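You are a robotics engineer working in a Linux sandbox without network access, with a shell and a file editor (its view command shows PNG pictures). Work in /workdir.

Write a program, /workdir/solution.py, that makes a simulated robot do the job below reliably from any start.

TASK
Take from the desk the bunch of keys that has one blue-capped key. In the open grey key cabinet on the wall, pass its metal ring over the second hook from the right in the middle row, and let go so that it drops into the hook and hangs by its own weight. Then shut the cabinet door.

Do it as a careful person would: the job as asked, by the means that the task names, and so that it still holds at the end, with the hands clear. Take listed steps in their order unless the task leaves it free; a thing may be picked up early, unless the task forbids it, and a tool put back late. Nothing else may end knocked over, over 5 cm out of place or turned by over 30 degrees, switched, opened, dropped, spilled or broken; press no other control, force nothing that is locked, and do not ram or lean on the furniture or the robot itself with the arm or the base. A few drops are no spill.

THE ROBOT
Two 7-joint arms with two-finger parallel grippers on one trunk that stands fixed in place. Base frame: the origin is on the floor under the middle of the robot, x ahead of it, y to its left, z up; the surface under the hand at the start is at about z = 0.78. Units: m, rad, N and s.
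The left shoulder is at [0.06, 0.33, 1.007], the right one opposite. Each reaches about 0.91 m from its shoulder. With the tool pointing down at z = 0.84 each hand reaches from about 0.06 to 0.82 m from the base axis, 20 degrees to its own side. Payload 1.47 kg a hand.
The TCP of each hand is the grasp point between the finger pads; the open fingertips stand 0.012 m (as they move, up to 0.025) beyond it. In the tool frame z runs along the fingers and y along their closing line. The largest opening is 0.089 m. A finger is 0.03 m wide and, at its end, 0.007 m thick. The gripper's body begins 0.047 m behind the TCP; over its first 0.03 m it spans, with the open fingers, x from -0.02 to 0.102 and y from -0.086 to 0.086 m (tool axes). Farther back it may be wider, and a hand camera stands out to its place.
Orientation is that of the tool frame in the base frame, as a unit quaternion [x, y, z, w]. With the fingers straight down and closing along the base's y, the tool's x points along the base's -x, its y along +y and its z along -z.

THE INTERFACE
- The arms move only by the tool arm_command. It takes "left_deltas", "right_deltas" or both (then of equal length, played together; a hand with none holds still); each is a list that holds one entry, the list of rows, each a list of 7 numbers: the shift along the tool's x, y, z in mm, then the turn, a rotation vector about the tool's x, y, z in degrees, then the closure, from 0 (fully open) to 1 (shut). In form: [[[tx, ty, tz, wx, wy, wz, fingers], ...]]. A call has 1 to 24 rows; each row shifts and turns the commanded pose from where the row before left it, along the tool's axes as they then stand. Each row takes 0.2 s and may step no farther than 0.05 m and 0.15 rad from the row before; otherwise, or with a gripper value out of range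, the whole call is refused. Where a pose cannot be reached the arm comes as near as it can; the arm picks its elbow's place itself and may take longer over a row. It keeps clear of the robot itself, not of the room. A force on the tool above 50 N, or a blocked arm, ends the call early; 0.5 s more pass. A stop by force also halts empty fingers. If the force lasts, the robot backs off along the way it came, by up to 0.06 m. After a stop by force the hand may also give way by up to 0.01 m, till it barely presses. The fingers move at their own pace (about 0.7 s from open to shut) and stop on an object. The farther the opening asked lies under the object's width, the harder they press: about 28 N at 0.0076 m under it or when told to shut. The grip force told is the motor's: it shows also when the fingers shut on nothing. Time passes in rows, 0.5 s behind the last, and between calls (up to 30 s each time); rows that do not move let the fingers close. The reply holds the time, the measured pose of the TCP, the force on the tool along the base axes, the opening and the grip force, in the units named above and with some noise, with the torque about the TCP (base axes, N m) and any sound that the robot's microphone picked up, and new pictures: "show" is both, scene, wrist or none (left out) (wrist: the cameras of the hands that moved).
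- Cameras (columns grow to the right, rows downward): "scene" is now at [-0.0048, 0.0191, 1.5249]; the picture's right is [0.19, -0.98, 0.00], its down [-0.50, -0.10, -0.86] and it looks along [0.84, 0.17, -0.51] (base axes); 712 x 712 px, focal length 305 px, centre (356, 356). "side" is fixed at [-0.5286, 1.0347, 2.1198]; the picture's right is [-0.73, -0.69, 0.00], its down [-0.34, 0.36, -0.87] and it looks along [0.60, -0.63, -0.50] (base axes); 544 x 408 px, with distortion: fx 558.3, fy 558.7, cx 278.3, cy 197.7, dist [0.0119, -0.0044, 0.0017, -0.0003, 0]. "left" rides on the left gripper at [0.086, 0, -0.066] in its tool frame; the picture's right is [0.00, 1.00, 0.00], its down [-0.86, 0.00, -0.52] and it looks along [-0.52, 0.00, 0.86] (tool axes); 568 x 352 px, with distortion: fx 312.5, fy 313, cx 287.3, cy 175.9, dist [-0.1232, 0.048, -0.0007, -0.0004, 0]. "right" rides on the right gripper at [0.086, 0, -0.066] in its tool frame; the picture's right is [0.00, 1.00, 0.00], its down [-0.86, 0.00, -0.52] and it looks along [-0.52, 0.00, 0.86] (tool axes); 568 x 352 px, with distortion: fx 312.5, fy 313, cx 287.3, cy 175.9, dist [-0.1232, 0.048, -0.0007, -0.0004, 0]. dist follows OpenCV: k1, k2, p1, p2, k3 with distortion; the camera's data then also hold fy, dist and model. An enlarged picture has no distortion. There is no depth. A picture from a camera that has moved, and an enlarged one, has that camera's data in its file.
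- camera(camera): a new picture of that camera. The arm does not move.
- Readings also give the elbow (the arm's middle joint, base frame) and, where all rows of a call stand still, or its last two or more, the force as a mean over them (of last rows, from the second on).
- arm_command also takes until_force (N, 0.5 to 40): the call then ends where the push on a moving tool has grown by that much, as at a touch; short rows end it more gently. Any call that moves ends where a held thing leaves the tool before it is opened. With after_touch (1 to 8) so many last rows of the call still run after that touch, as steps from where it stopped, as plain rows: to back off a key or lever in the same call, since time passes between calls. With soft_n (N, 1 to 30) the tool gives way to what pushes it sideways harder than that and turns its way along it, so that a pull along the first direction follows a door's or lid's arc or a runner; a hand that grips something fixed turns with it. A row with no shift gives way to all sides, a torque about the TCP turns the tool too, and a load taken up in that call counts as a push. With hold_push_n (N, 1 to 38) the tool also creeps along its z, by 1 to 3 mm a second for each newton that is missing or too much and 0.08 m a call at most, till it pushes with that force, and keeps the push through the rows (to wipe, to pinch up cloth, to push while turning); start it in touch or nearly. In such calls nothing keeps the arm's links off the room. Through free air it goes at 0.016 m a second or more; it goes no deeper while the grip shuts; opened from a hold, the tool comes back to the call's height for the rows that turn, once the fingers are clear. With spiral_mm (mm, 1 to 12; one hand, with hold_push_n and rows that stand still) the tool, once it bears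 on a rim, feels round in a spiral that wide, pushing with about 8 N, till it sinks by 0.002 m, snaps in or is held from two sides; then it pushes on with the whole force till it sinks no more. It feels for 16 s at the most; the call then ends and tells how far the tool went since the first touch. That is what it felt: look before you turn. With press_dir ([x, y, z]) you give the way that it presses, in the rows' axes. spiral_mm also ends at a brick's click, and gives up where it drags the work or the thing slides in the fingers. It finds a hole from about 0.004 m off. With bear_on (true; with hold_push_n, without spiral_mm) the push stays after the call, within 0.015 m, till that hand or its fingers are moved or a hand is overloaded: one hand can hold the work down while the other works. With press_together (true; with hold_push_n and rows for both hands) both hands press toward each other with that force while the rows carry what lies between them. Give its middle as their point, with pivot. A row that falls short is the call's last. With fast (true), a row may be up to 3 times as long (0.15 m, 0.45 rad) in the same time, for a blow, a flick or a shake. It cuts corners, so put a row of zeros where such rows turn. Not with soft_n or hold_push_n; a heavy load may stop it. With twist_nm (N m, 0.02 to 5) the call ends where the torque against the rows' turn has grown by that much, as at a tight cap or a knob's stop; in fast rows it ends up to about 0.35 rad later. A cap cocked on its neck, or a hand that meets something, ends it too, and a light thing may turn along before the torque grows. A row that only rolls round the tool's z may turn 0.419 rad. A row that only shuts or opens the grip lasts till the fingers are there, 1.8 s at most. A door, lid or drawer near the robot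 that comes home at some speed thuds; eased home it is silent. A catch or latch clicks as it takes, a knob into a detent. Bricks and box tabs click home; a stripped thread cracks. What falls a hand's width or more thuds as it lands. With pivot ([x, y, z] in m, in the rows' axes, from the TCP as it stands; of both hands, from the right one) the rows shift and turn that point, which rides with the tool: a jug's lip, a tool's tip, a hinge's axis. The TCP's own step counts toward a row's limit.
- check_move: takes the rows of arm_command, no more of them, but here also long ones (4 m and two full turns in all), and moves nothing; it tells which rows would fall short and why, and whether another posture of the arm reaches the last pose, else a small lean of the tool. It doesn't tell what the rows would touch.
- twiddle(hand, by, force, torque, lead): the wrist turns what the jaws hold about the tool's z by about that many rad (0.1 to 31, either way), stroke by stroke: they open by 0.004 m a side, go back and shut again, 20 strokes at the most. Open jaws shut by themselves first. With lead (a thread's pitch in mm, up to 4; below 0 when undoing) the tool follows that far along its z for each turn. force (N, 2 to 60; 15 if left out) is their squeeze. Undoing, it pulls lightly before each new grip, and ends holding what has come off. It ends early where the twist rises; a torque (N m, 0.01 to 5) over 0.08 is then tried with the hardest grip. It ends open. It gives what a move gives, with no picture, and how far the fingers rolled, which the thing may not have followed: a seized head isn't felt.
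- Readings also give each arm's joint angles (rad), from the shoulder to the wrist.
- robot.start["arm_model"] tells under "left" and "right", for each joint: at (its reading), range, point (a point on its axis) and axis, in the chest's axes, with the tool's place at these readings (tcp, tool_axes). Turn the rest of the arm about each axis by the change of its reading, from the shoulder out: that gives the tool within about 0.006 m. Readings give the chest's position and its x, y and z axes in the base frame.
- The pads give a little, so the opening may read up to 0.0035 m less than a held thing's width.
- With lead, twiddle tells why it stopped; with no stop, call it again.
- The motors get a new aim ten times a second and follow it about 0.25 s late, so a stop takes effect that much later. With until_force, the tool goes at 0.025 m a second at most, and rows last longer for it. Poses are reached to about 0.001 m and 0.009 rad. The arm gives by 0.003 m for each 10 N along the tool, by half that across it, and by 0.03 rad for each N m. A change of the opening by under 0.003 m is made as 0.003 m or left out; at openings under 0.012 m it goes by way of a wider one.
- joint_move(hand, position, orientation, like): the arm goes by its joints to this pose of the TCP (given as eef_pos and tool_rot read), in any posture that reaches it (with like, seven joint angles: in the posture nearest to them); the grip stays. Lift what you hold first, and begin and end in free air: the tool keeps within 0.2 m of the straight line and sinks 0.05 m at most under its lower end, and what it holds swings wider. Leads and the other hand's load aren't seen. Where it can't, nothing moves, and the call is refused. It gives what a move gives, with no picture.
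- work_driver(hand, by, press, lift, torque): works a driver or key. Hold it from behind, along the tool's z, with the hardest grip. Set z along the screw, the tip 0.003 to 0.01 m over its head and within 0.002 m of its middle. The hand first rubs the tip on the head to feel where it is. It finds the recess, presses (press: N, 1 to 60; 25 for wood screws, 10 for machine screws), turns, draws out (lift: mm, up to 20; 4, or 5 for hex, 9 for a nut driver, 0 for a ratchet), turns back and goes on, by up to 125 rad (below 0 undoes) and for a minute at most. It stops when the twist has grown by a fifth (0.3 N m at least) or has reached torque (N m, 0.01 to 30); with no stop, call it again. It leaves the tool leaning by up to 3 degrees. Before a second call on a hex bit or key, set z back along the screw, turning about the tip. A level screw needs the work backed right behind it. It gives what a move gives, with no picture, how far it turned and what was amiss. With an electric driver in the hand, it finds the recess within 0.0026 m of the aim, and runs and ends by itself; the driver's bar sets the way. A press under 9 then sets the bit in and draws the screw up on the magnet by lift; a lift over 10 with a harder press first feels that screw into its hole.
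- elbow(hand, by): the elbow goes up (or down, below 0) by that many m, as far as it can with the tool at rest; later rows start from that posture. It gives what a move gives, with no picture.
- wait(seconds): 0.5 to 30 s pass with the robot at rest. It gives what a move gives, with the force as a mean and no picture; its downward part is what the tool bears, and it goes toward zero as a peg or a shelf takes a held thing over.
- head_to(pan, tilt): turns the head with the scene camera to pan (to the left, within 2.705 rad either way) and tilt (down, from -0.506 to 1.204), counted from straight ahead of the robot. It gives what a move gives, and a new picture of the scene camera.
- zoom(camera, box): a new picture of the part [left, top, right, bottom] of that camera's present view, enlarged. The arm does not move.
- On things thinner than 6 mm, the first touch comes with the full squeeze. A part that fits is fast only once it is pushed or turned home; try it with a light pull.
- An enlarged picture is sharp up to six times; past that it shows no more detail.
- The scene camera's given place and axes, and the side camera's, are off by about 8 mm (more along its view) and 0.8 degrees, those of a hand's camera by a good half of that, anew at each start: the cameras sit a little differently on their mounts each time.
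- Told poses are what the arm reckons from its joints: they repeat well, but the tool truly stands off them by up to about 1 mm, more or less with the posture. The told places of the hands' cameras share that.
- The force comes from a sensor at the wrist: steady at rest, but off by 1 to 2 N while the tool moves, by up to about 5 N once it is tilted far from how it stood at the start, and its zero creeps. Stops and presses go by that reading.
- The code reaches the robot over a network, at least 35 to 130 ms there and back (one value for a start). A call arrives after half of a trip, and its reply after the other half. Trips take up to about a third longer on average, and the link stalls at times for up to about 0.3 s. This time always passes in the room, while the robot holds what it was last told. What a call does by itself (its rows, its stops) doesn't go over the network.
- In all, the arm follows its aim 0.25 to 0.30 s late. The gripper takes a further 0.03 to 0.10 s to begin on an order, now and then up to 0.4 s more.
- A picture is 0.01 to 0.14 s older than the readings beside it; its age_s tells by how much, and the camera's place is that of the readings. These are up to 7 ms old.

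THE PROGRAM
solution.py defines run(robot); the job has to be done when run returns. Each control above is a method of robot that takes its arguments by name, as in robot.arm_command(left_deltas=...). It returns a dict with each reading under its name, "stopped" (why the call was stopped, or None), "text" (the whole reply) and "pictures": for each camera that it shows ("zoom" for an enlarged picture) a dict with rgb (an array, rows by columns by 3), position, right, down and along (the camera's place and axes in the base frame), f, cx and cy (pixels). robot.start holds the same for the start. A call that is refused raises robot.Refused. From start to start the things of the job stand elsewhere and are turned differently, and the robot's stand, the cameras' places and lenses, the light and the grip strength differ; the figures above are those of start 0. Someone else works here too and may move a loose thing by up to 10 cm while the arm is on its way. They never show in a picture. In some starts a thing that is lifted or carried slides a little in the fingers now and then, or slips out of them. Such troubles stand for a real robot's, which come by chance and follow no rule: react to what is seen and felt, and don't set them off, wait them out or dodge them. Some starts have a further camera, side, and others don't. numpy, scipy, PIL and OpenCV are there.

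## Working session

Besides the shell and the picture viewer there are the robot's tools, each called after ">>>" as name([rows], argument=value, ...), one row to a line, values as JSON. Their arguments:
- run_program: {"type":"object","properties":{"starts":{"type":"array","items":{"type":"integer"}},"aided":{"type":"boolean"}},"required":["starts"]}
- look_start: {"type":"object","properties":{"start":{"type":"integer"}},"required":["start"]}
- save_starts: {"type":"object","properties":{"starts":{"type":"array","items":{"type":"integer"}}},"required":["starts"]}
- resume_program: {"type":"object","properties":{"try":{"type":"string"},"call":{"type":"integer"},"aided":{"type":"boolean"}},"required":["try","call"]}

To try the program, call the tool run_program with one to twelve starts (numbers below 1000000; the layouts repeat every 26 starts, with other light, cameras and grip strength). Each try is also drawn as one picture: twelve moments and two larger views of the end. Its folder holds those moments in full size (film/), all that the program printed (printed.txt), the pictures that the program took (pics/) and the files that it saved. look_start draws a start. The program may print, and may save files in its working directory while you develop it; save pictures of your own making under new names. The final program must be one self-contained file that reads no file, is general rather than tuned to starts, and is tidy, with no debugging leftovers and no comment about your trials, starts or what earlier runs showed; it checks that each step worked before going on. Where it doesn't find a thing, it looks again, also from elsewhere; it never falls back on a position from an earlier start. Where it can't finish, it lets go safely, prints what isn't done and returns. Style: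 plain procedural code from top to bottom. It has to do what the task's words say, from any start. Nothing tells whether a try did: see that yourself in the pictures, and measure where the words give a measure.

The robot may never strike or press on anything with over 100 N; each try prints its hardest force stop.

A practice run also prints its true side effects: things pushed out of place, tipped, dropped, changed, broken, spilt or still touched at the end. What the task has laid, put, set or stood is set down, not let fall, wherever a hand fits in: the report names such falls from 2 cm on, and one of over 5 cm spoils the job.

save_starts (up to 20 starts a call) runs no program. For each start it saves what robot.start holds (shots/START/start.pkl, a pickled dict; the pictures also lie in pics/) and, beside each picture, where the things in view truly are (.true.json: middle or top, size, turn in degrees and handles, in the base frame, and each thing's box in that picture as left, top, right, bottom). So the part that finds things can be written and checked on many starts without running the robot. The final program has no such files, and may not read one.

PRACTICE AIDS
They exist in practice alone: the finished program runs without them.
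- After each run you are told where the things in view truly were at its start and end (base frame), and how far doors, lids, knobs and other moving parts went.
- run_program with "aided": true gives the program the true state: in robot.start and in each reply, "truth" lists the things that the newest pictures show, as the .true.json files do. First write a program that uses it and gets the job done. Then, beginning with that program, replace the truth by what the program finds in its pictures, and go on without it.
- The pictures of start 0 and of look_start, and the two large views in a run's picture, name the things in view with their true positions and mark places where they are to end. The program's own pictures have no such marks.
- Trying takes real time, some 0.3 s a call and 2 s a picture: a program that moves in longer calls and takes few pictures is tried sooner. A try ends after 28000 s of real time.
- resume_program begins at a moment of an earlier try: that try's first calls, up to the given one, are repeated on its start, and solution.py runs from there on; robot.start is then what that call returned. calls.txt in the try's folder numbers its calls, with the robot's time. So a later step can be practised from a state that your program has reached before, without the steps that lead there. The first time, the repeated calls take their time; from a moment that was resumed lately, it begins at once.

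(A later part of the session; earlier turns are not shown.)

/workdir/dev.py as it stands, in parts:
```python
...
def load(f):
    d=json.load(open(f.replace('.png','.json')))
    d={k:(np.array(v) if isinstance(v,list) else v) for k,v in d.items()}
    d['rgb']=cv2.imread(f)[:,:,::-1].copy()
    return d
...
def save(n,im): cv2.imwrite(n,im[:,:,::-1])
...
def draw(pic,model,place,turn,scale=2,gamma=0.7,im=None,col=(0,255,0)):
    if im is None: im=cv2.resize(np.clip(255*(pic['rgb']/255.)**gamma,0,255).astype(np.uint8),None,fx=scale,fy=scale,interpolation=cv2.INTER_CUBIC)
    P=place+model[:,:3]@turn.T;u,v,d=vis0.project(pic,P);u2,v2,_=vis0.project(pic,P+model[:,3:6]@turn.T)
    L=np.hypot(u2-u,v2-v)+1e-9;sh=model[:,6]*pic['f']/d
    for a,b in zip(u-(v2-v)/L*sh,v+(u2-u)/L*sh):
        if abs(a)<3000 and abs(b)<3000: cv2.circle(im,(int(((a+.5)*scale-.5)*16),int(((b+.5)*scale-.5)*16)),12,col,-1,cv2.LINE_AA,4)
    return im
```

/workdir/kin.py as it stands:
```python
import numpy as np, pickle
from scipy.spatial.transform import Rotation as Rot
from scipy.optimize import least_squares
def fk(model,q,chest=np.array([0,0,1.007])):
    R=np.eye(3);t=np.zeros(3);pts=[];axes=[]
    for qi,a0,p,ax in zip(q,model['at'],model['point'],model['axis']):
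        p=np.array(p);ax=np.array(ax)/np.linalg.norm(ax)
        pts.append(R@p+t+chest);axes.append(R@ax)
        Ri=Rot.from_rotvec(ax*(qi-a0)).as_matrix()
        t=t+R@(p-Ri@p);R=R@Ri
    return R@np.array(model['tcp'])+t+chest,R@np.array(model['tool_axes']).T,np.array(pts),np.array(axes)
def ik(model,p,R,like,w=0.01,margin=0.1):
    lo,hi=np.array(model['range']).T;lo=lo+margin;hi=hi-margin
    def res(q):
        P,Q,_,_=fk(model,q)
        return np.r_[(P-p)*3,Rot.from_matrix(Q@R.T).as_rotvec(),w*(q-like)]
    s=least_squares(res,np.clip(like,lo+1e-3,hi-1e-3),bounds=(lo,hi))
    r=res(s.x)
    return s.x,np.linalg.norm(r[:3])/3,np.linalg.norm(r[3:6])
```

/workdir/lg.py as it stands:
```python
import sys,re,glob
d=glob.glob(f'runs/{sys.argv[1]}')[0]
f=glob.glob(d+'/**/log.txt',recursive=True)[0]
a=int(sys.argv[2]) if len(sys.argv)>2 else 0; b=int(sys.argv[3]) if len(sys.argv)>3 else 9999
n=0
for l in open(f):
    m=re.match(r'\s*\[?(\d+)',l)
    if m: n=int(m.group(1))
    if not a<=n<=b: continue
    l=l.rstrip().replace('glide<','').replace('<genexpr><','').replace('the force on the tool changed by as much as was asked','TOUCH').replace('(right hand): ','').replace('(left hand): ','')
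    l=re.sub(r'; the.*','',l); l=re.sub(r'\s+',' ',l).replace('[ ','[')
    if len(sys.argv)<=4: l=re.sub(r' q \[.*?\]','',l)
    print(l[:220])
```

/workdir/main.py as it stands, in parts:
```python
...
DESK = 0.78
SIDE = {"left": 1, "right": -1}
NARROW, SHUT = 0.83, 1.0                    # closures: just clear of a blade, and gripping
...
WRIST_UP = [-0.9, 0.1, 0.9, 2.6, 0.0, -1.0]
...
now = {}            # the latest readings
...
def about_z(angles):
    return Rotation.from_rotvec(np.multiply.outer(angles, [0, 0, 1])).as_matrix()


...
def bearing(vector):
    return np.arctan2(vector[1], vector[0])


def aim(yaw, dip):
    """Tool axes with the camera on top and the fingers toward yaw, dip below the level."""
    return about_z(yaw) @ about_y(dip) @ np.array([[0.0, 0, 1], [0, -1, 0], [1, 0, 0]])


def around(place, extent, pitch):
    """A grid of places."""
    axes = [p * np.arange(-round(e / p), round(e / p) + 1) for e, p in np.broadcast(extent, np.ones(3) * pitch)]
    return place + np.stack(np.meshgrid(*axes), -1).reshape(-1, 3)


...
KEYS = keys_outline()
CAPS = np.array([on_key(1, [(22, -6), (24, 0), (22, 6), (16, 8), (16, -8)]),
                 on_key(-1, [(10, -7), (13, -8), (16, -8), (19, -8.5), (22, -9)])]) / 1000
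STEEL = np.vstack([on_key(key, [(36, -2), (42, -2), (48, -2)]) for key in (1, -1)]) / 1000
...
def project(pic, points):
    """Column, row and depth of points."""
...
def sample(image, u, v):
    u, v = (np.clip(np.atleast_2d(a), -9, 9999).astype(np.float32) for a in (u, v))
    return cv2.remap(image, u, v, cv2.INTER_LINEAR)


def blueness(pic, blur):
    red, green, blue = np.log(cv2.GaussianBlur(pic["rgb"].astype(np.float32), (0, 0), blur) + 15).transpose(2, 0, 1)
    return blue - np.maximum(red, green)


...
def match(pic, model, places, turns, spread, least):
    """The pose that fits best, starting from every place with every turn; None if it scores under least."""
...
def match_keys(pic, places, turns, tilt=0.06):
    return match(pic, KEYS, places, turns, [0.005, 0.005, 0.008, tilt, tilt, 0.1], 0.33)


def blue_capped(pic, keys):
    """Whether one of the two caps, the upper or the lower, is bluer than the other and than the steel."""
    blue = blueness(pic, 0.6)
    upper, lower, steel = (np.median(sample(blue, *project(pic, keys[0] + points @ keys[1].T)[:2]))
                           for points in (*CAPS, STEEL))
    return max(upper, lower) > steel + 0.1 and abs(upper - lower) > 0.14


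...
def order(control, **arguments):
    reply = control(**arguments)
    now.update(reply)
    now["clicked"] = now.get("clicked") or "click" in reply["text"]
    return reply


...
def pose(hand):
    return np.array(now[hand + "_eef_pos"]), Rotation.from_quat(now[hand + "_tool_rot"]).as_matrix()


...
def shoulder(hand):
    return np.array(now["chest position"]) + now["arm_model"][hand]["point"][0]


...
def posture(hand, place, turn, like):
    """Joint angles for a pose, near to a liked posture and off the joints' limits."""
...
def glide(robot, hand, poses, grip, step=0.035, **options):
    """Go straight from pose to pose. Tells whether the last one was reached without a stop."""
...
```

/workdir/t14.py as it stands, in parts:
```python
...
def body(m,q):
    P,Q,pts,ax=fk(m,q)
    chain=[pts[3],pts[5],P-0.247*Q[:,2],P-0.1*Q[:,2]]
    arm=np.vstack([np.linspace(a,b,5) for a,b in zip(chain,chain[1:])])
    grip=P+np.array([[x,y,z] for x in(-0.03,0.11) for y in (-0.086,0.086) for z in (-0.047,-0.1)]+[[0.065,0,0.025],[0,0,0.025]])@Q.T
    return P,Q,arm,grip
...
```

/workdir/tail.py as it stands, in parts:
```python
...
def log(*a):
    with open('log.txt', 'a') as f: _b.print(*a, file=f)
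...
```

```bash
cd /workdir && python3 lg.py 011_start0 0 44 q | cut -c1-260; cat t14.py
```

```text
 [1] CASE 0.79/0.5 7.2s [872.6 47.3 1397. ] rot [-0.1 -0.7 -0.2] ERR [6.6 0.3 9. ]
 [2] CAB 0.69/0.45 1.0s [876.1 46.8 1395.2] rot [0.1 -0.9 0.5] ERR [10.1 -0.2 7.2]
 3 6.9 travel<park r [0.2605, -0.4599, 1.12] F [-0.1, 0.3, 0.1] w 0.0148 g 0.0 q [0.9 -1.2 -0.6 2.2 -0.6 2. -2.8]
 [5] KEYS 0.55/0.33 1.0s [341.4 -185.9 784.5] rot [-8.4 -1.4 -25.4] ERR [6.2 0.3 6.2]
 [5] KEYS 0.38/0.33 1.2s [452. -209.2 782.5] rot [1.1 9.1 -43. ]
 6 12.2 travel l [0.3203, 0.1003, 1.0493] F [0.4, 0.5, 0.2] w 0.0144 g 0.1 q [1.7 -0.7 -0.7 2.2 -0.4 1.5 -2. ]
REFUSED call it found no way there; nothing moved
 7 15.9 swing<pick_up l [0.4761, -0.2116, 0.9246] F [-0.3, -0.1, 0.0] w 0.0144 g 0.2 q [1. 1.2 -0.4 0.3 0.3 1.7 -3. ] left hand out of reach, approached as far as the arm can: row 13 (row 13: the arm is stretched; short 
 8 20.4 swing<withdraw l [0.496, 0.0442, 0.9999] F [0.0, 0.2, -0.1] w 0.0144 g 0.1 q [-0.2 0.2 0.8 1.8 -0.2 1.2 0.1]
 9 24.1 travel<park l [0.259, 0.4584, 1.1212] F [0.2, 0.1, 0.1] w 0.0144 g 0.0 q [-0.4 -0.8 -0.1 2.2 -0.1 1.7 -1.1]
 [11] KEYS 0.60/0.33 2.2s [342.8 -185.9 782.2] rot [-6.9 -3.5 -28.6] ERR [6.8 -0.7 4.6]
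 [11] KEYS 0.37/0.33 1.2s [452.5 -209.4 782. ] rot [1.8 9.4 -42.9]
 12 29.3 travel l [0.3214, 0.1002, 1.0489] F [0.1, 0.4, 0.0] w 0.0144 g 0.0 q [-0.3 -0.7 0.8 2.2 0.5 1.5 -0.3]
REFUSED call it found no way there; nothing moved
 13 35.2 swing<pick_up l [0.4466, -0.1551, 0.9457] F [0.5, 0.4, -0.3] w 0.0144 g 0.1 q [0.2 0.7 1. 1.4 -0.5 1.3 -2.1]
 14 37.4 swing<pick_up l [0.4728, -0.2088, 0.9259] F [0.1, 0.2, 0.0] w 0.0144 g 0.0 q [0.8 1.2 0.8 0.4 -0.6 1.8 -2.6] left hand out of reach, approached as far as the arm can: row 4 (row 4: the arm is stretched; short by
 15 42.2 swing<withdraw l [0.4964, 0.0428, 0.9996] F [0.2, 0.1, 0.0] w 0.0144 g 0.0 q [-0.2 0.2 0.8 1.8 -0.2 1.2 0.1]
 16 45.8 travel<park l [0.2586, 0.4597, 1.1217] F [0.7, -0.5, -0.3] w 0.0144 g 0.1 q [-0.4 -0.8 -0.1 2.2 -0.1 1.7 -1.1]
 [18] KEYS 0.55/0.33 0.5s [341.3 -185.8 785. ] rot [-8.6 -1.4 -25.4] ERR [6. 0.4 6.6]
 [18] KEYS 0.36/0.33 0.5s [452.1 -209.7 779.5] rot [0.8 1.5 -41.5]
 19 51.4 travel l [0.3209, 0.101, 1.0498] F [0.2, 0.1, 0.1] w 0.0144 g 0.1 q [-0.3 -0.7 0.8 2.2 0.5 1.5 -0.3]
 20 55.2 swing<pick_up l [0.4718, -0.2275, 0.9127] F [0.2, 0.0, -0.3] w 0.0144 g 0.1 q [0.7 1. 0.5 0.8 -0.4 1.4 -2.8]
 [21] FINGERS 1.29/0.75 1.5s [476.5 -227.2 905.7] rot [-63.7 -168.1 0.2]
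 [21] KEYS 0.26/0.33 1.0s
 [21] KEYS 0.26/0.33 0.9s
 [21] KEYS 0.29/0.33 1.6s
 [21] KEYS 0.22/0.33 0.9s
 [21] KEYS 0.28/0.33 1.1s
 22 60.0 nudge<pick_up l [0.4271, -0.1871, 0.9927] F [0.6, 0.2, 0.1] w 0.0144 g 0.2 q [0.6 0.7 0.6 1.1 -0.3 1.4 -2.7]
 [23] KEYS 0.51/0.33 0.7s [337. -183.2 779.9] rot [-3.9 1.8 -28.9] ERR [1.2 1.5 0.1]
 24 62.0 swing<pick_up l [0.3608, -0.1953, 0.9141] F [0.3, 0.2, -0.3] w 0.0144 g 0.0 q [0.6 0.6 0.7 1.5 -0.4 1.2 -2.4]
 [25] KEYS 0.65/0.33 0.6s [335.9 -184.2 780.3] rot [-0. -0.9 -28.2] ERR [0. 0.5 1.1]
 26 63.3 pick_up l [0.3806, -0.2109, 0.8977] F [0.3, 0.0, 0.5] w 0.0144 g 0.1 q [0.6 0.7 0.6 1.4 -0.4 1.2 -2.4]
 27 66.7 pick_up l [0.3817, -0.2073, 0.8269] F [0.2, 0.1, 0.0] w 0.0144 g 0.1 q [0.6 0.8 0.6 1.5 -0.5 1. -2.3]
 [28] KEYS 0.09/0.33 0.3s
 29 68.9 pick_up l [0.382, -0.2092, 0.9149] F [0.4, 0.2, -0.2] w 0.0144 g 0.1 q [0.6 0.7 0.6 1.4 -0.4 1.2 -2.4]
 30 70.3 swing<pick_up l [0.3594, -0.1967, 0.9158] F [0.2, 0.1, 0.1] w 0.0144 g 0.2 q [0.6 0.6 0.7 1.5 -0.4 1.2 -2.4]
 [31] KEYS 0.59/0.33 1.0s [362.3 -91.8 778. ] rot [0.5 -1.8 -30.4] ERR [2. 1.2 -0.9]
 32 72.2 swing<pick_up l [0.3854, -0.1052, 0.9139] F [0.3, 0.3, 0.0] w 0.0144 g 0.0 q [0.3 0.4 0.8 1.8 -0.3 1.1 -2.5]
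 [33] KEYS 0.63/0.33 0.9s [360.2 -92.2 780.5] rot [-0.3 -0.5 -28.9] ERR [0.3 1.3 1.2]
 34 74.4 pick_up l [0.4055, -0.1169, 0.8968] F [0.3, 0.2, 0.0] w 0.0144 g 0.2 q [0.3 0.5 0.7 1.7 -0.4 1.1 -2.5]
 35 77.8 pick_up l [0.4053, -0.1183, 0.8276] F [0.2, 0.2, 0.1] w 0.0144 g 0.0 q [0.3 0.6 0.7 1.8 -0.4 0.9 -2.4]
 [36] KEYS 0.59/0.33 0.5s [359.8 -91.9 780.9] rot [-0.2 -0.5 -29.5] ERR [-0.2 1.3 1.6] inhand [1. 0.6 21.3] [-0.1 -0.4 -0.6]
 37 79.0 pinch<pick_up l [0.4046, -0.1173, 0.8188] F [0.2, 0.2, 0.0] w 0.0144 g 0.0 q [0.3 0.6 0.7 1.8 -0.5 0.9 -2.4]
 38 81.8 pinch<pick_up l [0.405, -0.1174, 0.8054] F [0.5, 0.3, 0.4] w 0.0148 g 0.0 q [0.4 0.6 0.6 1.8 -0.5 0.9 -2.4] in row 11 TOUCH
 [39] KEYS 0.67/0.33 0.8s [360.5 -92.7 779.3] rot [-0. -1.3 -29.1] ERR [0.5 0.7 0.2] inhand [-0.4 -0.2 0. ] [0.3 -1.2 0.4]
 40 83.3 nudge<pinch<pick_up l [0.405, -0.1174, 0.8055] F [0.3, 0.4, 0.3] w 0.0148 g 0.0 q [0.4 0.6 0.6 1.8 -0.5 0.9 -2.4]
 41 84.5 set_fingers<pinch<pick_up l [0.4049, -0.1175, 0.8054] F [0.3, 0.1, -0.1] w 0.0087 g 27.5 q [0.4 0.6 0.6 1.8 -0.5 0.9 -2.4]
 42 86.0 pinch<pick_up l [0.4045, -0.1171, 0.906] F [0.3, -0.2, -0.5] w 0.0087 g 28.2 q [0.3 0.5 0.7 1.7 -0.4 1.1 -2.5]
 43 90.8 swing<carry l [0.4658, -0.0295, 1.0206] F [0.7, -2.3, -1.0] w 0.0087 g 28.0 q [-0.1 0.2 0.9 2.6 0.1 -0.9 -0.2]
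 44 95.7 swing<carry l [0.7108, 0.0499, 1.3919] F [0.0, -3.0, -0.4] w 0.0084 g 28.2 q [-2. -0.3 2.2 1.5 -0. -0.2 0.3]
import main as M, pickle, numpy as np, sys
from main import *
from kin import fk
from t9 import follow
np.set_printoptions(precision=2,suppress=True,linewidth=220)
s=pickle.load(open('shots/1/start.pkl','rb')); now.update(s)
for h in SIDE: print(h,np.array(now['arm_model'][h]['axis'][6])@np.array(now['arm_model'][h]['tool_axes'][2]))
def tilt_way(place,turn,goal,heading,q7,dip=0.0):
    z=np.array([np.cos(heading)*np.cos(dip),np.sin(heading)*np.cos(dip),-np.sin(dip)])
    ax=np.cross(turn[:,2],z); ax=ax/norm(ax)*np.arccos(turn[:,2]@z)
    roll=np.clip(q7,-1.2,1.2)-q7
    return [(place+[0,0,0.01],turn)]+[(place+[0,0,0.01]+(goal-place)*t,Rotation.from_rotvec(ax*t).as_matrix()@turn@about_z(roll*t)) for t in (0.33,0.67,1)]
def door_gap(H,pts):
    hinge=H+HINGE; R=about_z(-np.radians(105)); p=(pts-hinge)@R
    d=np.stack([np.maximum(abs(p[...,0]-0.009)-0.009,0),np.maximum(abs(p[...,1]+0.15)-0.15,0),np.maximum(abs(p[...,2])-0.18,0)],-1)
    return norm(d,axis=-1)
def body(m,q):
    P,Q,pts,ax=fk(m,q)
    chain=[pts[3],pts[5],P-0.247*Q[:,2],P-0.1*Q[:,2]]
    arm=np.vstack([np.linspace(a,b,5) for a,b in zip(chain,chain[1:])])
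    grip=P+np.array([[x,y,z] for x in(-0.03,0.11) for y in (-0.086,0.086) for z in (-0.047,-0.1)]+[[0.065,0,0.025],[0,0,0.025]])@Q.T
    return P,Q,arm,grip
if __name__=='__main__':
  for hand,H in (('right',(0.766,-0.153)),('right',(0.766,-0.003)),('right',(0.816,0.047)),('right',(0.866,-0.103)),('left',(0.866,0.047)),('left',(0.816,0.1))):
    m=now['arm_model'][hand]; H=np.array([*H,1.388]); lo,hi=np.array(m['range']).T
    T=hanging_turn(hand,H); sv=ring_at((H,np.eye(3)),-0.15,0.05,FACING@(RING-GRIP),T); qs=posture(hand,*sv,ELBOW_IN)
    print(hand,H,'survey q',qs)
    for psi in (70,80,90):
        res=[]
        for dx,y in ((-0.5,-0.22),(-0.5,0.08),(-0.36,-0.22),(-0.36,0.08),(-0.44,-0.05)):
            for az in range(-180,180,60):
                p=np.array([H[0]+dx,y,0.805]); R=aim(np.radians(az),np.pi/2)
                q=posture(hand,p+[0,0,.11],R,ELBOW_IN); q=follow(m,q,[(p,R)]); log=[]
                goal=np.array([H[0]-0.42,0.03*-SIDE[hand],0.99])
                q1=follow(m,q,tilt_way(p,R,goal,-SIDE[hand]*np.radians(psi),q[6]),log=log); log=np.array(log)
                mar=np.minimum(log-lo,hi-log).min(0); pts=np.array([fk(m,x)[2] for x in log])
                B=[body(m,q1+(qs-q1)*t) for t in np.linspace(0,1,12)]
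                res.append(np.r_[mar,pts[:,3,2].min(),pts[:,5,2].min(),min(body(m,x)[3][:8,2].min() for x in log),
                  min(b[1][2,2] for b in B),min(door_gap(H,b[2]).min()-0.05 for b in B),min(door_gap(H,b[3]).min() for b in B),min(H[0]-0.037-b[3][:,0].max() for b in B),min(b[3][:,2].min() for b in B),-abs(q1-qs).max()])
        res=np.array(res); print('  ',psi,'mar',res[:,:7].min(0),'elbow/wrist/grip z',res[:,7:10].min(0),'| up,door arm,door grip,front,z,-dq',res[:,10:].min(0),'med up',np.median(res[:,10]).round(2),'q',q1)
```

```bash
cd /workdir && ls runs/011_start0/pics | head -30 | tr '\n' ' '; cat t15.py; cat > t18.py <<'E'
from main import *
from dev import load, draw, save
import glob,sys
np.set_printoptions(precision=2,suppress=True)
pic=load(glob.glob('runs/011_start0/pics/005_zoom.png')[0])
im=None
for spot in ([0.345,-0.19,0.78],[0.452,-0.209,0.78]):
    k=match_keys(pic, around(np.array(spot), [0.03, 0.03, 0], 0.003), about_z(np.radians(np.arange(0, 360, 6))), 0.15)
    blue = blueness(pic, 0.6)
    print(k[0],[sample(blue, *project(pic, k[0] + points @ k[1].T)[:2]) for points in (*CAPS, STEEL)],blue_capped(pic,k))
    im=draw(pic,KEYS,*k,scale=2,im=im)
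save('v/a.png',im)
print(pic['rgb'].shape)
E
python3 t18.py
```

```text
000_left.json 000_left.png 000_right.json 000_right.png 000_scene.json 000_scene.png 000_side.json 000_side.png 001_scene.json 001_scene.png 002_zoom.json 002_zoom.png 005_scene.json 005_scene.png 006_zoom.json 006_zoom.png 014_scene.json 014_scene.png 015_zoom.json 015_zoom.png 024_scene.json 024_scene.png 025_zoom.json 025_zoom.png 029_left.json 029_left.png 031_left.json 031_left.png 034_left.json 034_left.png import re,glob,json,numpy as np,os
from main import *
from dev import load
np.set_printoptions(precision=2,suppress=True,linewidth=200)
# pair KEYS log lines with pictures, and print colours
SIL=np.vstack([on_key(k,[(36,-2),(42,-2),(48,-2)]) for k in (1,-1)])/1000
for d in sorted(glob.glob('runs/010_*')):
    pics=[f for f in sorted(glob.glob(d+'/pics/*.png')) if not os.path.basename(f).startswith('000')]
    cal=np.array([float(x) for x in re.search(r'array\(\[(.*?)\]',open(d+'/printed.txt').read()).group(1).split(',')])/1000
    out=[]
    for l in open(d+'/log.txt'):
        m=re.match(r'\s*\[(\d+)\] KEYS ([\d.]+)/\S+ \S+ \[(.*?)\] rot \[(.*?)\]',l)
        if m and ('ERR' in l or 'inhand' in l): out.append((int(m.group(1)),np.array(m.group(3).split(),float)/1000,Rotation.from_rotvec(np.radians(np.array(m.group(4).split(),float))).as_matrix()))
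    rows=[]
    for f in pics:
        if 'scene' in f: continue
        p=load(f); fld=edge_field(p)
        if 'zoom' not in f:
            x=p['right']; T=np.column_stack([-0.856*p['down']-0.517*p['along'],p['right'],-0.517*p['down']+0.856*p['along']]); p['position']=p['position']-T@cal
        sc=[support(fld,*edges(p,KEYS,o[1],o[2])).mean() for o in out]; i=int(np.argmax(sc))
        if sc[i]<0.4: continue
        _,pl,tu=out[i]; b=blueness(p,0.6)
        img=np.log(cv2.GaussianBlur(p['rgb'].astype(np.float32),(0,0),0.6)+15); br=img[...,2]-img[...,0]
        uv=project(p,pl+CAPS@tu.T)[:2]; c=np.median(sample(b,*uv),axis=1); c2=np.median(sample(br,*uv),axis=1)
        sv=np.median(sample(b,*project(p,pl+SIL@tu.T)[:2])); rows.append([c.max(),c.min(),sv,c.max()-sv,c.min()-sv,np.ptp(c)])
    rows=np.array(rows); print(d,len(rows),'min',rows.min(0),'max',rows.max(0))Traceback (most recent call last):
  File "/workdir/t18.py", line 5, in <module>
    pic=load(glob.glob('runs/011_start0/pics/005_zoom.png')[0])
             ~~~~~~~~~~~~~~~~~~~~~~~~~~~~~~~~~~~~~~~~~~~~~~^^^
IndexError: list index out of range
```

View /workdir/v/a.png

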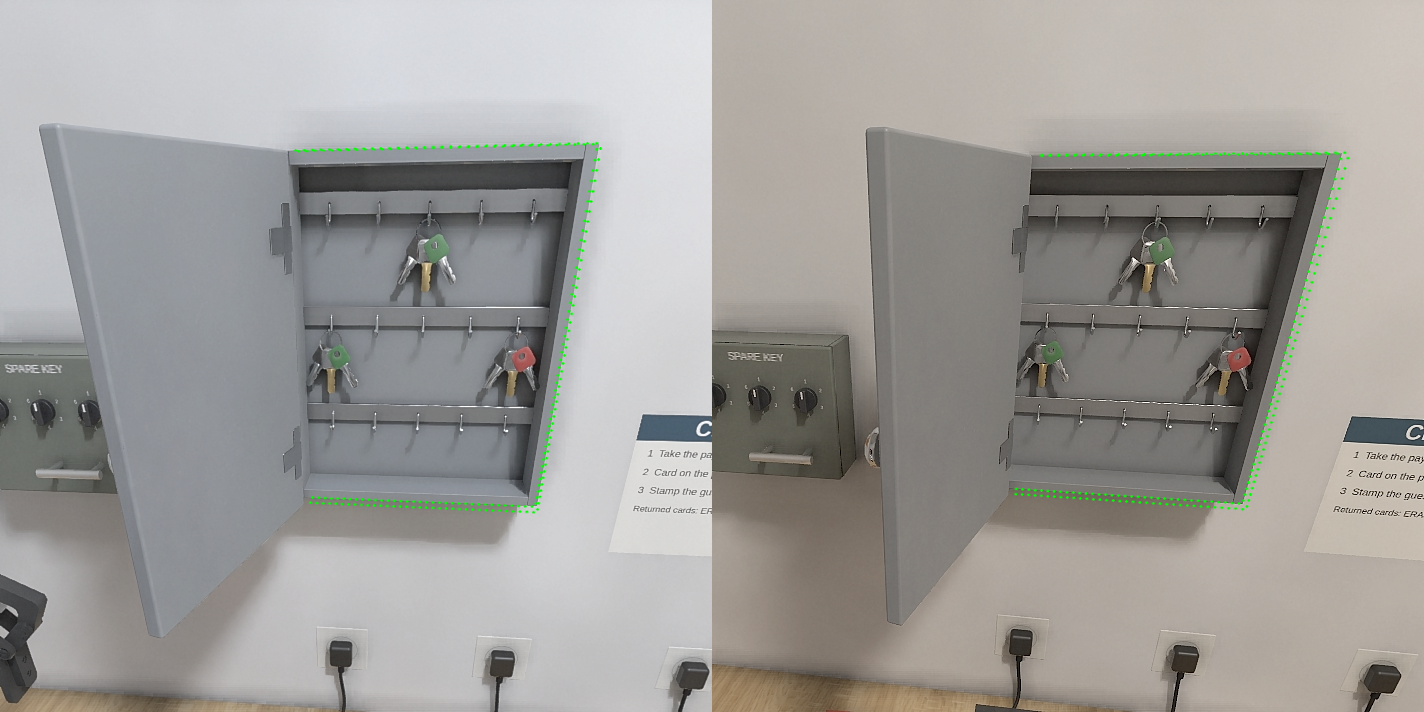

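```bash
cd /workdir && sed -i 's/005_zoom/006_zoom/' t18.py && python3 t18.py
```

```text
[ 0.34 -0.19  0.78] [array([[-0.08, -0.05, -0.05, -0.07, -0.11]], dtype=float32), array([[0.2 , 0.39, 0.  , 0.  , 0.  ]], dtype=float32), array([[-0.42, -0.17, -0.11,  0.  ,  0.  ,  0.  ]], dtype=float32)] False
[ 0.45 -0.21  0.78] [array([[0.01, 0.16, 0.15, 0.16, 0.  ]], dtype=float32), array([[0., 0., 0., 0., 0.]], dtype=float32), array([[-0.58, -0.55, -0.54,  0.  ,  0.  ,  0.  ]], dtype=float32)] True
(712, 712, 3)
```

View /workdir/v/a.png

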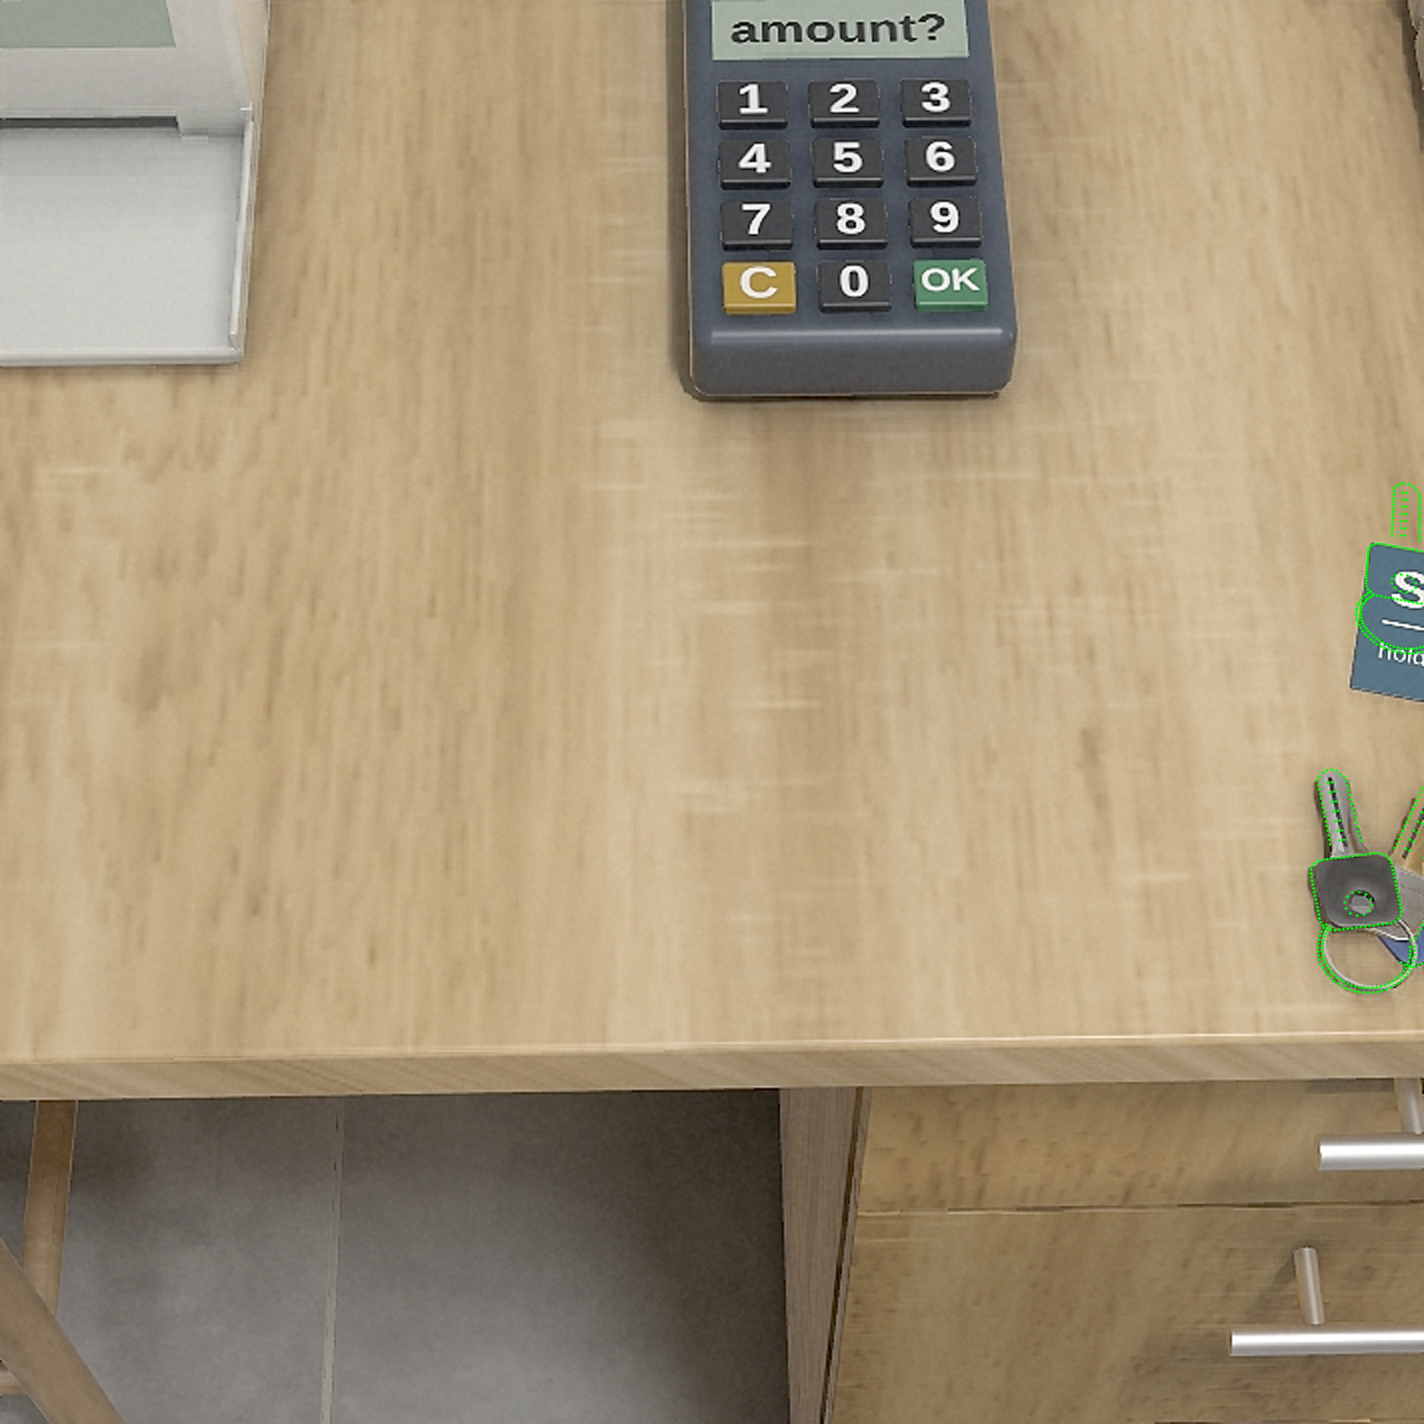

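```bash
cd /workdir && python3 - <<'E'
import glob,re,numpy as np
T=[];F=[];I=[];R=[]
for f in sorted(glob.glob('runs/0[01][019]_*/log.txt')):
    for l in open(f):
        m=re.match(r'\s*\[(\d+)\] KEYS ([\d.-]+)/',l)
        if not m: continue
        s=float(m.group(2))
        if 'inhand' in l: I.append(s)
        elif 'ERR' in l: T.append(s)
        elif 'rot' in l:
            z=float(re.search(r's \[(.*?)\]',l).group(1).split()[2])
            (F if z<1000 else I).append(s)
            if z<1000: print(f,l.strip()[:120])
        else: R.append(s)
for n,a in (('true',T),('inhand',I),('rej',R)): print(n,len(a),np.sort(a)[:8],np.sort(a)[-5:])
E
python3 - <<'E'
import glob,json
for d in sorted(glob.glob('/workdir/shots/*')):
    names=set()
    for f in glob.glob(d+'/pics/*.true.json'):
        t=json.load(open(f))
        t=t if isinstance(t,list) else t.get('things',t)
        for x in t:
            if 'bunch' in x['name']: names.add((x['name'],tuple(x.get('centre',[]))))
    print(d.split('/')[-1],names)
E
```

```text
runs/010_start5/log.txt [5] KEYS 0.34/0.33 0.5s [ 396.2 -210.7  781.1] rot [ -0.8   2.1 -42.4]
runs/010_start5/log.txt [5] KEYS 0.34/0.33 0.4s [ 383.7 -208.1  777.3] rot [ -5.4   8.8 -44.4]
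runs/010_start6/log.txt [63] KEYS 0.43/0.33 1.2s [732.1 -36.9 783.7] rot [13.3  8.7 29.4]
runs/010_start6/log.txt [84] KEYS 0.46/0.33 0.7s [726.7 -39.2 784.6] rot [17.1  7.  28.9]
runs/010_start6/log.txt [84] KEYS 0.90/0.33 1.2s [ 718.  -111.1  785.3] rot [16.5 33.5 55.8]
runs/010_start6/log.txt [97] KEYS 0.33/0.33 1.2s [ 638.4 -125.7  780.4] rot [ 8.  -4.8 80.3]
runs/010_start6/log.txt [99] KEYS 0.49/0.33 0.6s [728.6 -38.4 784.2] rot [17.2  7.1 25.5]
runs/010_start6/log.txt [99] KEYS 1.03/0.33 0.8s [ 658.6 -121.2  783.9] rot [33.5 -7.  17.7]
runs/010_start6/log.txt [114] KEYS 0.49/0.33 1.6s [732.6 -38.1 782.6] rot [15.7  7.2 24.5]
runs/011_start0/log.txt [5] KEYS 0.38/0.33 1.2s [ 452.  -209.2  782.5] rot [  1.1   9.1 -43. ]
runs/011_start0/log.txt [11] KEYS 0.37/0.33 1.2s [ 452.5 -209.4  782. ] rot [  1.8   9.4 -42.9]
runs/011_start0/log.txt [18] KEYS 0.36/0.33 0.5s [ 452.1 -209.7  779.5] rot [  0.8   1.5 -41.5]
true 83 [0.49 0.49 0.49 0.5  0.5  0.5  0.5  0.51] [0.67 0.68 0.68 0.7  0.72]
inhand 137 [0.49 0.5  0.51 0.51 0.52 0.52 0.52 0.52] [0.66 0.66 0.67 0.67 0.68]
rej 51 [0.09 0.09 0.1  0.14 0.16 0.19 0.19 0.19] [0.32 0.32 0.32 0.32 0.33]
0 {('bunch of keys', (0.355, -0.195, 0.783))}
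1 {('bunch of keys', (0.289, -0.099, 0.783))}
10 {('bunch of keys', (0.369, -0.194, 0.783))}
11 {('bunch of keys', (0.387, -0.125, 0.783))}
12 {('bunch of keys', (0.286, 0.033, 0.783))}
2 {('bunch of keys', (0.261, -0.058, 0.783))}
3 {('bunch of keys', (0.371, 0.006, 0.783))}
4 {('bunch of keys', (0.254, -0.012, 0.783))}
5 {('bunch of keys', (0.311, -0.211, 0.783))}
6 {('bunch of keys', (0.369, 0.032, 0.783))}
7 {('bunch of keys', (0.298, -0.085, 0.783))}
8 {('bunch of keys', (0.343, 0.015, 0.783))}
9 {('bunch of keys', (0.373, -0.129, 0.783))}
```

```bash
cd /workdir && cat kin.py && cat > t19.py <<'E'
from t14 import *
def rep(hand,q,H,tag):
    m=now['arm_model'][hand]; q=np.array(q,float)
    low = np.array([H[0] - 0.41, -0.03 * SIDE[hand], DESK + 0.24]); T=aim(bearing(low - shoulder(hand)), 0.25)
    q1=posture(hand,low,T,WRIST_UP); print(tag,q,'->',q1)
    p0=fk(m,q)[0]
    for t in np.linspace(0,1,7):
        P,Q,arm,grip=body(m,q+(q1-q)*t); pts=fk(m,q+(q1-q)*t)[2]
        print('  ',P,'z',Q[:,2],'x',Q[:,0],'gripmin',grip.min(0),'wrist',pts[5],'elbow',pts[3])
print(np.array(now['arm_model']['right']['range']).T)
rep('right',[0.1,0.3,0.8,2,-0.3,1,-2.5],[0.816],'refused')
rep('right',[0.2,0,0.7,2.2,0,0.9,1.5],[0.766],'refused')
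rep('right',[0.1,0.3,0.7,1.9,-0.3,1,-0.3],[0.816],'ok')
rep('right',[-0.3,-0.4,0.8,2.7,0.3,0.8,0.6],[0.766],'ok')
rep('left',[0.3,0.5,0.7,1.7,-0.4,1.1,-2.5],[0.866],'ok')
E
python3 t19.py
```

```text
import numpy as np, pickle
from scipy.spatial.transform import Rotation as Rot
from scipy.optimize import least_squares
def fk(model,q,chest=np.array([0,0,1.007])):
    R=np.eye(3);t=np.zeros(3);pts=[];axes=[]
    for qi,a0,p,ax in zip(q,model['at'],model['point'],model['axis']):
        p=np.array(p);ax=np.array(ax)/np.linalg.norm(ax)
        pts.append(R@p+t+chest);axes.append(R@ax)
        Ri=Rot.from_rotvec(ax*(qi-a0)).as_matrix()
        t=t+R@(p-Ri@p);R=R@Ri
    return R@np.array(model['tcp'])+t+chest,R@np.array(model['tool_axes']).T,np.array(pts),np.array(axes)
def ik(model,p,R,like,w=0.01,margin=0.1):
    lo,hi=np.array(model['range']).T;lo=lo+margin;hi=hi-margin
    def res(q):
        P,Q,_,_=fk(model,q)
        return np.r_[(P-p)*3,Rot.from_matrix(Q@R.T).as_rotvec(),w*(q-like)]
    s=least_squares(res,np.clip(like,lo+1e-3,hi-1e-3),bounds=(lo,hi))
    r=res(s.x)
    return s.x,np.linalg.norm(r[:3])/3,np.linalg.norm(r[3:6])
left -1.00000877
right 1.00000146
[[-3.05 -2.02 -3.05 -0.05 -3.05 -1.66 -3.05]
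 [ 3.05  2.06  3.05  3.16  3.05  3.11  3.05]]
refused [ 0.1  0.3  0.8  2.  -0.3  1.  -2.5] -> [-0.1  -0.02  0.89  2.8  -0.01 -0.96  0.03]
   [0.4  0.04 0.89] z [-0.   -0.06 -1.  ] x [-0.92 -0.4   0.03] gripmin [ 0.26 -0.08  0.86] wrist [ 0.36 -0.01  1.14] elbow [ 0.18 -0.28  1.28]
   [0.4  0.07 0.88] z [ 0.1   0.15 -0.98] x [-0.99  0.03 -0.1 ] gripmin [ 0.28 -0.03  0.85] wrist [ 0.34 -0.03  1.11] elbow [ 0.16 -0.28  1.28]
   [0.41 0.09 0.89] z [ 0.21  0.34 -0.92] x [-0.88  0.46 -0.03] gripmin [ 0.25 -0.03  0.87] wrist [ 0.32 -0.05  1.09] elbow [ 0.15 -0.29  1.29]
   [0.41 0.1  0.92] z [ 0.33  0.49 -0.8 ] x [-0.63  0.75  0.2 ] gripmin [ 0.25 -0.01  0.9 ] wrist [ 0.3  -0.07  1.07] elbow [ 0.13 -0.29  1.29]
   [0.42 0.09 0.94] z [ 0.46  0.61 -0.65] x [-0.31  0.79  0.53] gripmin [0.27 0.   0.91] wrist [ 0.27 -0.1   1.05] elbow [ 0.12 -0.29  1.3 ]
   [0.42 0.07 0.98] z [ 0.57  0.68 -0.46] x [-0.02  0.58  0.82] gripmin [ 0.29 -0.06  0.95] wrist [ 0.25 -0.13  1.03] elbow [ 0.1  -0.29  1.3 ]
   [0.41 0.03 1.02] z [ 0.67  0.7  -0.25] x [0.17 0.18 0.97] gripmin [ 0.27 -0.11  1.  ] wrist [ 0.23 -0.16  1.01] elbow [ 0.09 -0.29  1.3 ]
refused [0.2 0.  0.7 2.2 0.  0.9 1.5] -> [-0.01 -0.17  0.84  2.91 -0.11 -0.98  0.17]
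   [0.35 0.03 0.92] z [ 0.03  0.03 -1.  ] x [ 0.83 -0.56  0.  ] gripmin [ 0.27 -0.11  0.89] wrist [ 0.29 -0.04  1.16] elbow [ 0.09 -0.29  1.3 ]
   [0.37 0.05 0.91] z [ 0.18  0.18 -0.97] x [ 0.92 -0.37  0.1 ] gripmin [ 0.3  -0.09  0.89] wrist [ 0.28 -0.05  1.13] elbow [ 0.08 -0.29  1.3 ]
   [0.39 0.06 0.92] z [ 0.33  0.32 -0.89] x [ 0.94 -0.19  0.28] gripmin [ 0.32 -0.07  0.9 ] wrist [ 0.27 -0.07  1.1 ] elbow [ 0.08 -0.29  1.3 ]
   [0.4  0.06 0.93] z [ 0.45  0.46 -0.77] x [ 0.87 -0.02  0.49] gripmin [ 0.31 -0.06  0.92] wrist [ 0.25 -0.1   1.08] elbow [ 0.07 -0.29  1.3 ]
   [0.39 0.06 0.96] z [ 0.54  0.57 -0.62] x [0.7 0.1 0.7] gripmin [ 0.28 -0.07  0.94] wrist [ 0.24 -0.12  1.05] elbow [ 0.06 -0.29  1.3 ]
   [0.38 0.05 0.99] z [ 0.59  0.67 -0.44] x [0.46 0.17 0.87] gripmin [ 0.25 -0.08  0.96] wrist [ 0.22 -0.15  1.03] elbow [ 0.05 -0.29  1.3 ]
   [0.36 0.03 1.02] z [ 0.62  0.75 -0.25] x [0.16 0.19 0.97] gripmin [ 0.22 -0.11  1.  ] wrist [ 0.2  -0.18  1.01] elbow [ 0.05 -0.29  1.3 ]
ok [ 0.1  0.3  0.7  1.9 -0.3  1.  -0.3] -> [-0.1  -0.02  0.89  2.8  -0.01 -0.96  0.03]
   [0.46 0.02 0.92] z [ 0.06 -0.02 -1.  ] x [ 0.33  0.94 -0.  ] gripmin [ 0.36 -0.04  0.89] wrist [ 0.4  -0.04  1.16] elbow [ 0.18 -0.28  1.27]
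   [0.46 0.06 0.91] z [ 0.17  0.17 -0.97] x [0.35 0.91 0.23] gripmin [ 0.35 -0.02  0.89] wrist [ 0.37 -0.05  1.13] elbow [ 0.17 -0.29  1.28]
   [0.46 0.08 0.92] z [ 0.28  0.35 -0.89] x [0.36 0.82 0.44] gripmin [ 0.34 -0.02  0.9 ] wrist [ 0.35 -0.06  1.11] elbow [ 0.15 -0.29  1.29]
   [0.45 0.09 0.94] z [ 0.39  0.5  -0.78] x [0.36 0.69 0.62] gripmin [ 0.33 -0.02  0.92] wrist [ 0.32 -0.08  1.08] elbow [ 0.14 -0.29  1.29]
   [0.44 0.09 0.96] z [ 0.49  0.61 -0.62] x [0.33 0.53 0.78] gripmin [ 0.31 -0.04  0.94] wrist [ 0.29 -0.1   1.05] elbow [ 0.12 -0.29  1.3 ]
   [0.43 0.06 0.99] z [ 0.59  0.67 -0.45] x [0.27 0.36 0.89] gripmin [ 0.29 -0.07  0.98] wrist [ 0.26 -0.13  1.03] elbow [ 0.11 -0.29  1.3 ]
   [0.41 0.03 1.02] z [ 0.67  0.7  -0.25] x [0.17 0.18 0.97] gripmin [ 0.27 -0.11  1.  ] wrist [ 0.23 -0.16  1.01] elbow [ 0.09 -0.29  1.3 ]
ok [-0.3 -0.4  0.8  2.7  0.3  0.8  0.6] -> [-0.01 -0.17  0.84  2.91 -0.11 -0.98  0.17]
   [ 0.35 -0.2   0.85] z [-0.01 -0.08 -1.  ] x [ 0.93 -0.36  0.02] gripmin [ 0.29 -0.31  0.82] wrist [ 0.28 -0.19  1.1 ] elbow [-0.01 -0.27  1.29]
   [ 0.39 -0.17  0.85] z [ 0.22 -0.04 -0.98] x [ 0.96 -0.17  0.22] gripmin [ 0.32 -0.28  0.83] wrist [ 0.27 -0.19  1.08] elbow [ 0.   -0.28  1.29]
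   [ 0.42 -0.14  0.87] z [ 0.42  0.06 -0.9 ] x [0.91 0.01 0.42] gripmin [ 0.35 -0.23  0.85] wrist [ 0.26 -0.19  1.06] elbow [ 0.01 -0.28  1.3 ]
   [ 0.43 -0.09  0.9 ] z [ 0.57  0.21 -0.79] x [0.78 0.16 0.61] gripmin [ 0.33 -0.2   0.88] wrist [ 0.24 -0.18  1.05] elbow [ 0.02 -0.28  1.3 ]
   [ 0.43 -0.04  0.93] z [ 0.66  0.39 -0.64] x [0.59 0.25 0.77] gripmin [ 0.3  -0.17  0.92] wrist [ 0.23 -0.18  1.03] elbow [ 0.03 -0.29  1.3 ]
   [ 0.4  -0.    0.98] z [ 0.67  0.58 -0.46] x [0.38 0.26 0.89] gripmin [ 0.27 -0.13  0.96] wrist [ 0.22 -0.18  1.02] elbow [ 0.04 -0.29  1.3 ]
   [0.36 0.03 1.02] z [ 0.62  0.75 -0.25] x [0.16 0.19 0.97] gripmin [ 0.22 -0.11  1.  ] wrist [ 0.2  -0.18  1.01] elbow [ 0.05 -0.29  1.3 ]
ok [ 0.3  0.5  0.7  1.7 -0.4  1.1 -2.5] -> [-0.13  0.13  0.91  2.67  0.07 -0.93 -0.13]
   [ 0.43 -0.1   0.9 ] z [ 0.02  0.04 -1.  ] x [-0.88  0.47 -0.  ] gripmin [ 0.29 -0.2   0.87] wrist [ 0.39 -0.04  1.15] elbow [0.22 0.25 1.24]
   [ 0.43 -0.14  0.9 ] z [ 0.07 -0.2  -0.98] x [-0.99  0.05 -0.09] gripmin [ 0.3  -0.21  0.87] wrist [ 0.37 -0.02  1.12] elbow [0.21 0.26 1.26]
   [ 0.43 -0.15  0.91] z [ 0.16 -0.41 -0.9 ] x [-0.92 -0.38  0.01] gripmin [ 0.28 -0.25  0.89] wrist [0.35 0.01 1.1 ] elbow [0.2  0.27 1.27]
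   [ 0.44 -0.15  0.93] z [ 0.27 -0.57 -0.78] x [-0.68 -0.69  0.27] gripmin [ 0.28 -0.24  0.91] wrist [0.33 0.03 1.08] elbow [0.18 0.28 1.27]
   [ 0.45 -0.13  0.96] z [ 0.41 -0.67 -0.62] x [-0.34 -0.75  0.57] gripmin [ 0.3  -0.2   0.92] wrist [0.31 0.07 1.05] elbow [0.17 0.29 1.28]
   [ 0.46 -0.09  0.99] z [ 0.57 -0.69 -0.44] x [-0.01 -0.55  0.84] gripmin [ 0.33 -0.16  0.96] wrist [0.29 0.1  1.03] elbow [0.15 0.3  1.29]
   [ 0.46 -0.03  1.02] z [ 0.72 -0.65 -0.25] x [ 0.18 -0.17  0.97] gripmin [ 0.32 -0.08  1.  ] wrist [0.26 0.14 1.01] elbow [0.13 0.3  1.29]
```

```bash
cd /workdir && sed -n 26,34p runs/011_start8/calls.txt && cat > exp1.py <<'E'

def run(robot):
    import pickle
    now.update(robot.start)
    hand='right'
    if 'arm_model' not in now: now['arm_model']=pickle.load(open('/workdir/shots/8/start.pkl','rb'))['arm_model']
    p0,T0=pose(hand); q0=np.array(now[hand+'_joint angles'])
    print('start',p0,q0.round(2),now[hand+'_width'])
    def jm(p,T,q,tag):
        t=now['time']
        try:
            a=dict(hand=hand,position=p.tolist(),orientation=Rotation.from_matrix(T).as_quat().tolist())
            if q is not None: a['like']=q.tolist()
            order(robot.joint_move,**a)
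            print(tag,'ok',round(now['time']-t,1),np.round(now[hand+'_joint angles'],2),'like',None if q is None else q.round(2),now[hand+'_width']); return True
        except robot.Refused as e:
            print(tag,'REFUSED',str(e)[:150]); return False
    def low(x,y,z,dip):
        p=np.array([x,y,z]); T=aim(bearing(p-shoulder(hand)),dip); return p,T,posture(hand,p,T,WRIST_UP)
    def back():
        if not jm(p0,T0,q0,'   back'):
            if not jm(p0+[0,0,0.05],T0,q0,'   back higher'): glide(robot,hand,[(p0,T0)],SHUT)
            else: glide(robot,hand,[(p0,T0)],SHUT)
    for tag,args in (('same',(0.356,0.03,1.02,0.25)),('same2',(0.356,0.03,1.02,0.25)),('far',(0.39,0.06,1.02,0.25)),('farther',(0.40,0.1,1.02,0.25)),('high',(0.356,0.03,1.08,0.25)),('dip',(0.356,0.03,1.0,0.5))):
        if jm(*low(*args),tag): back()
    p,T,q=low(0.356,0.03,1.02,0.25)
    if jm(p,T,None,'nolike'): back()
    for q7 in (1.0,0.5,0.0):
        if jm(p0,T0@about_z(q7-q0[6]),np.r_[q0[:6],q7],f'roll {q7}'):
            if jm(p,T,q,'  after roll'): back()
E
cat main.py exp1.py > solution.py
```

```text
26 40.0 s camera
27 41.3 s arm_command
28 42.5 s arm_command
29 43.8 s arm_command
30 48.1 s arm_command
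31 50.9 s joint_move
32 50.9 s camera
33 53.4 s arm_command
34 53.4 s camera
```

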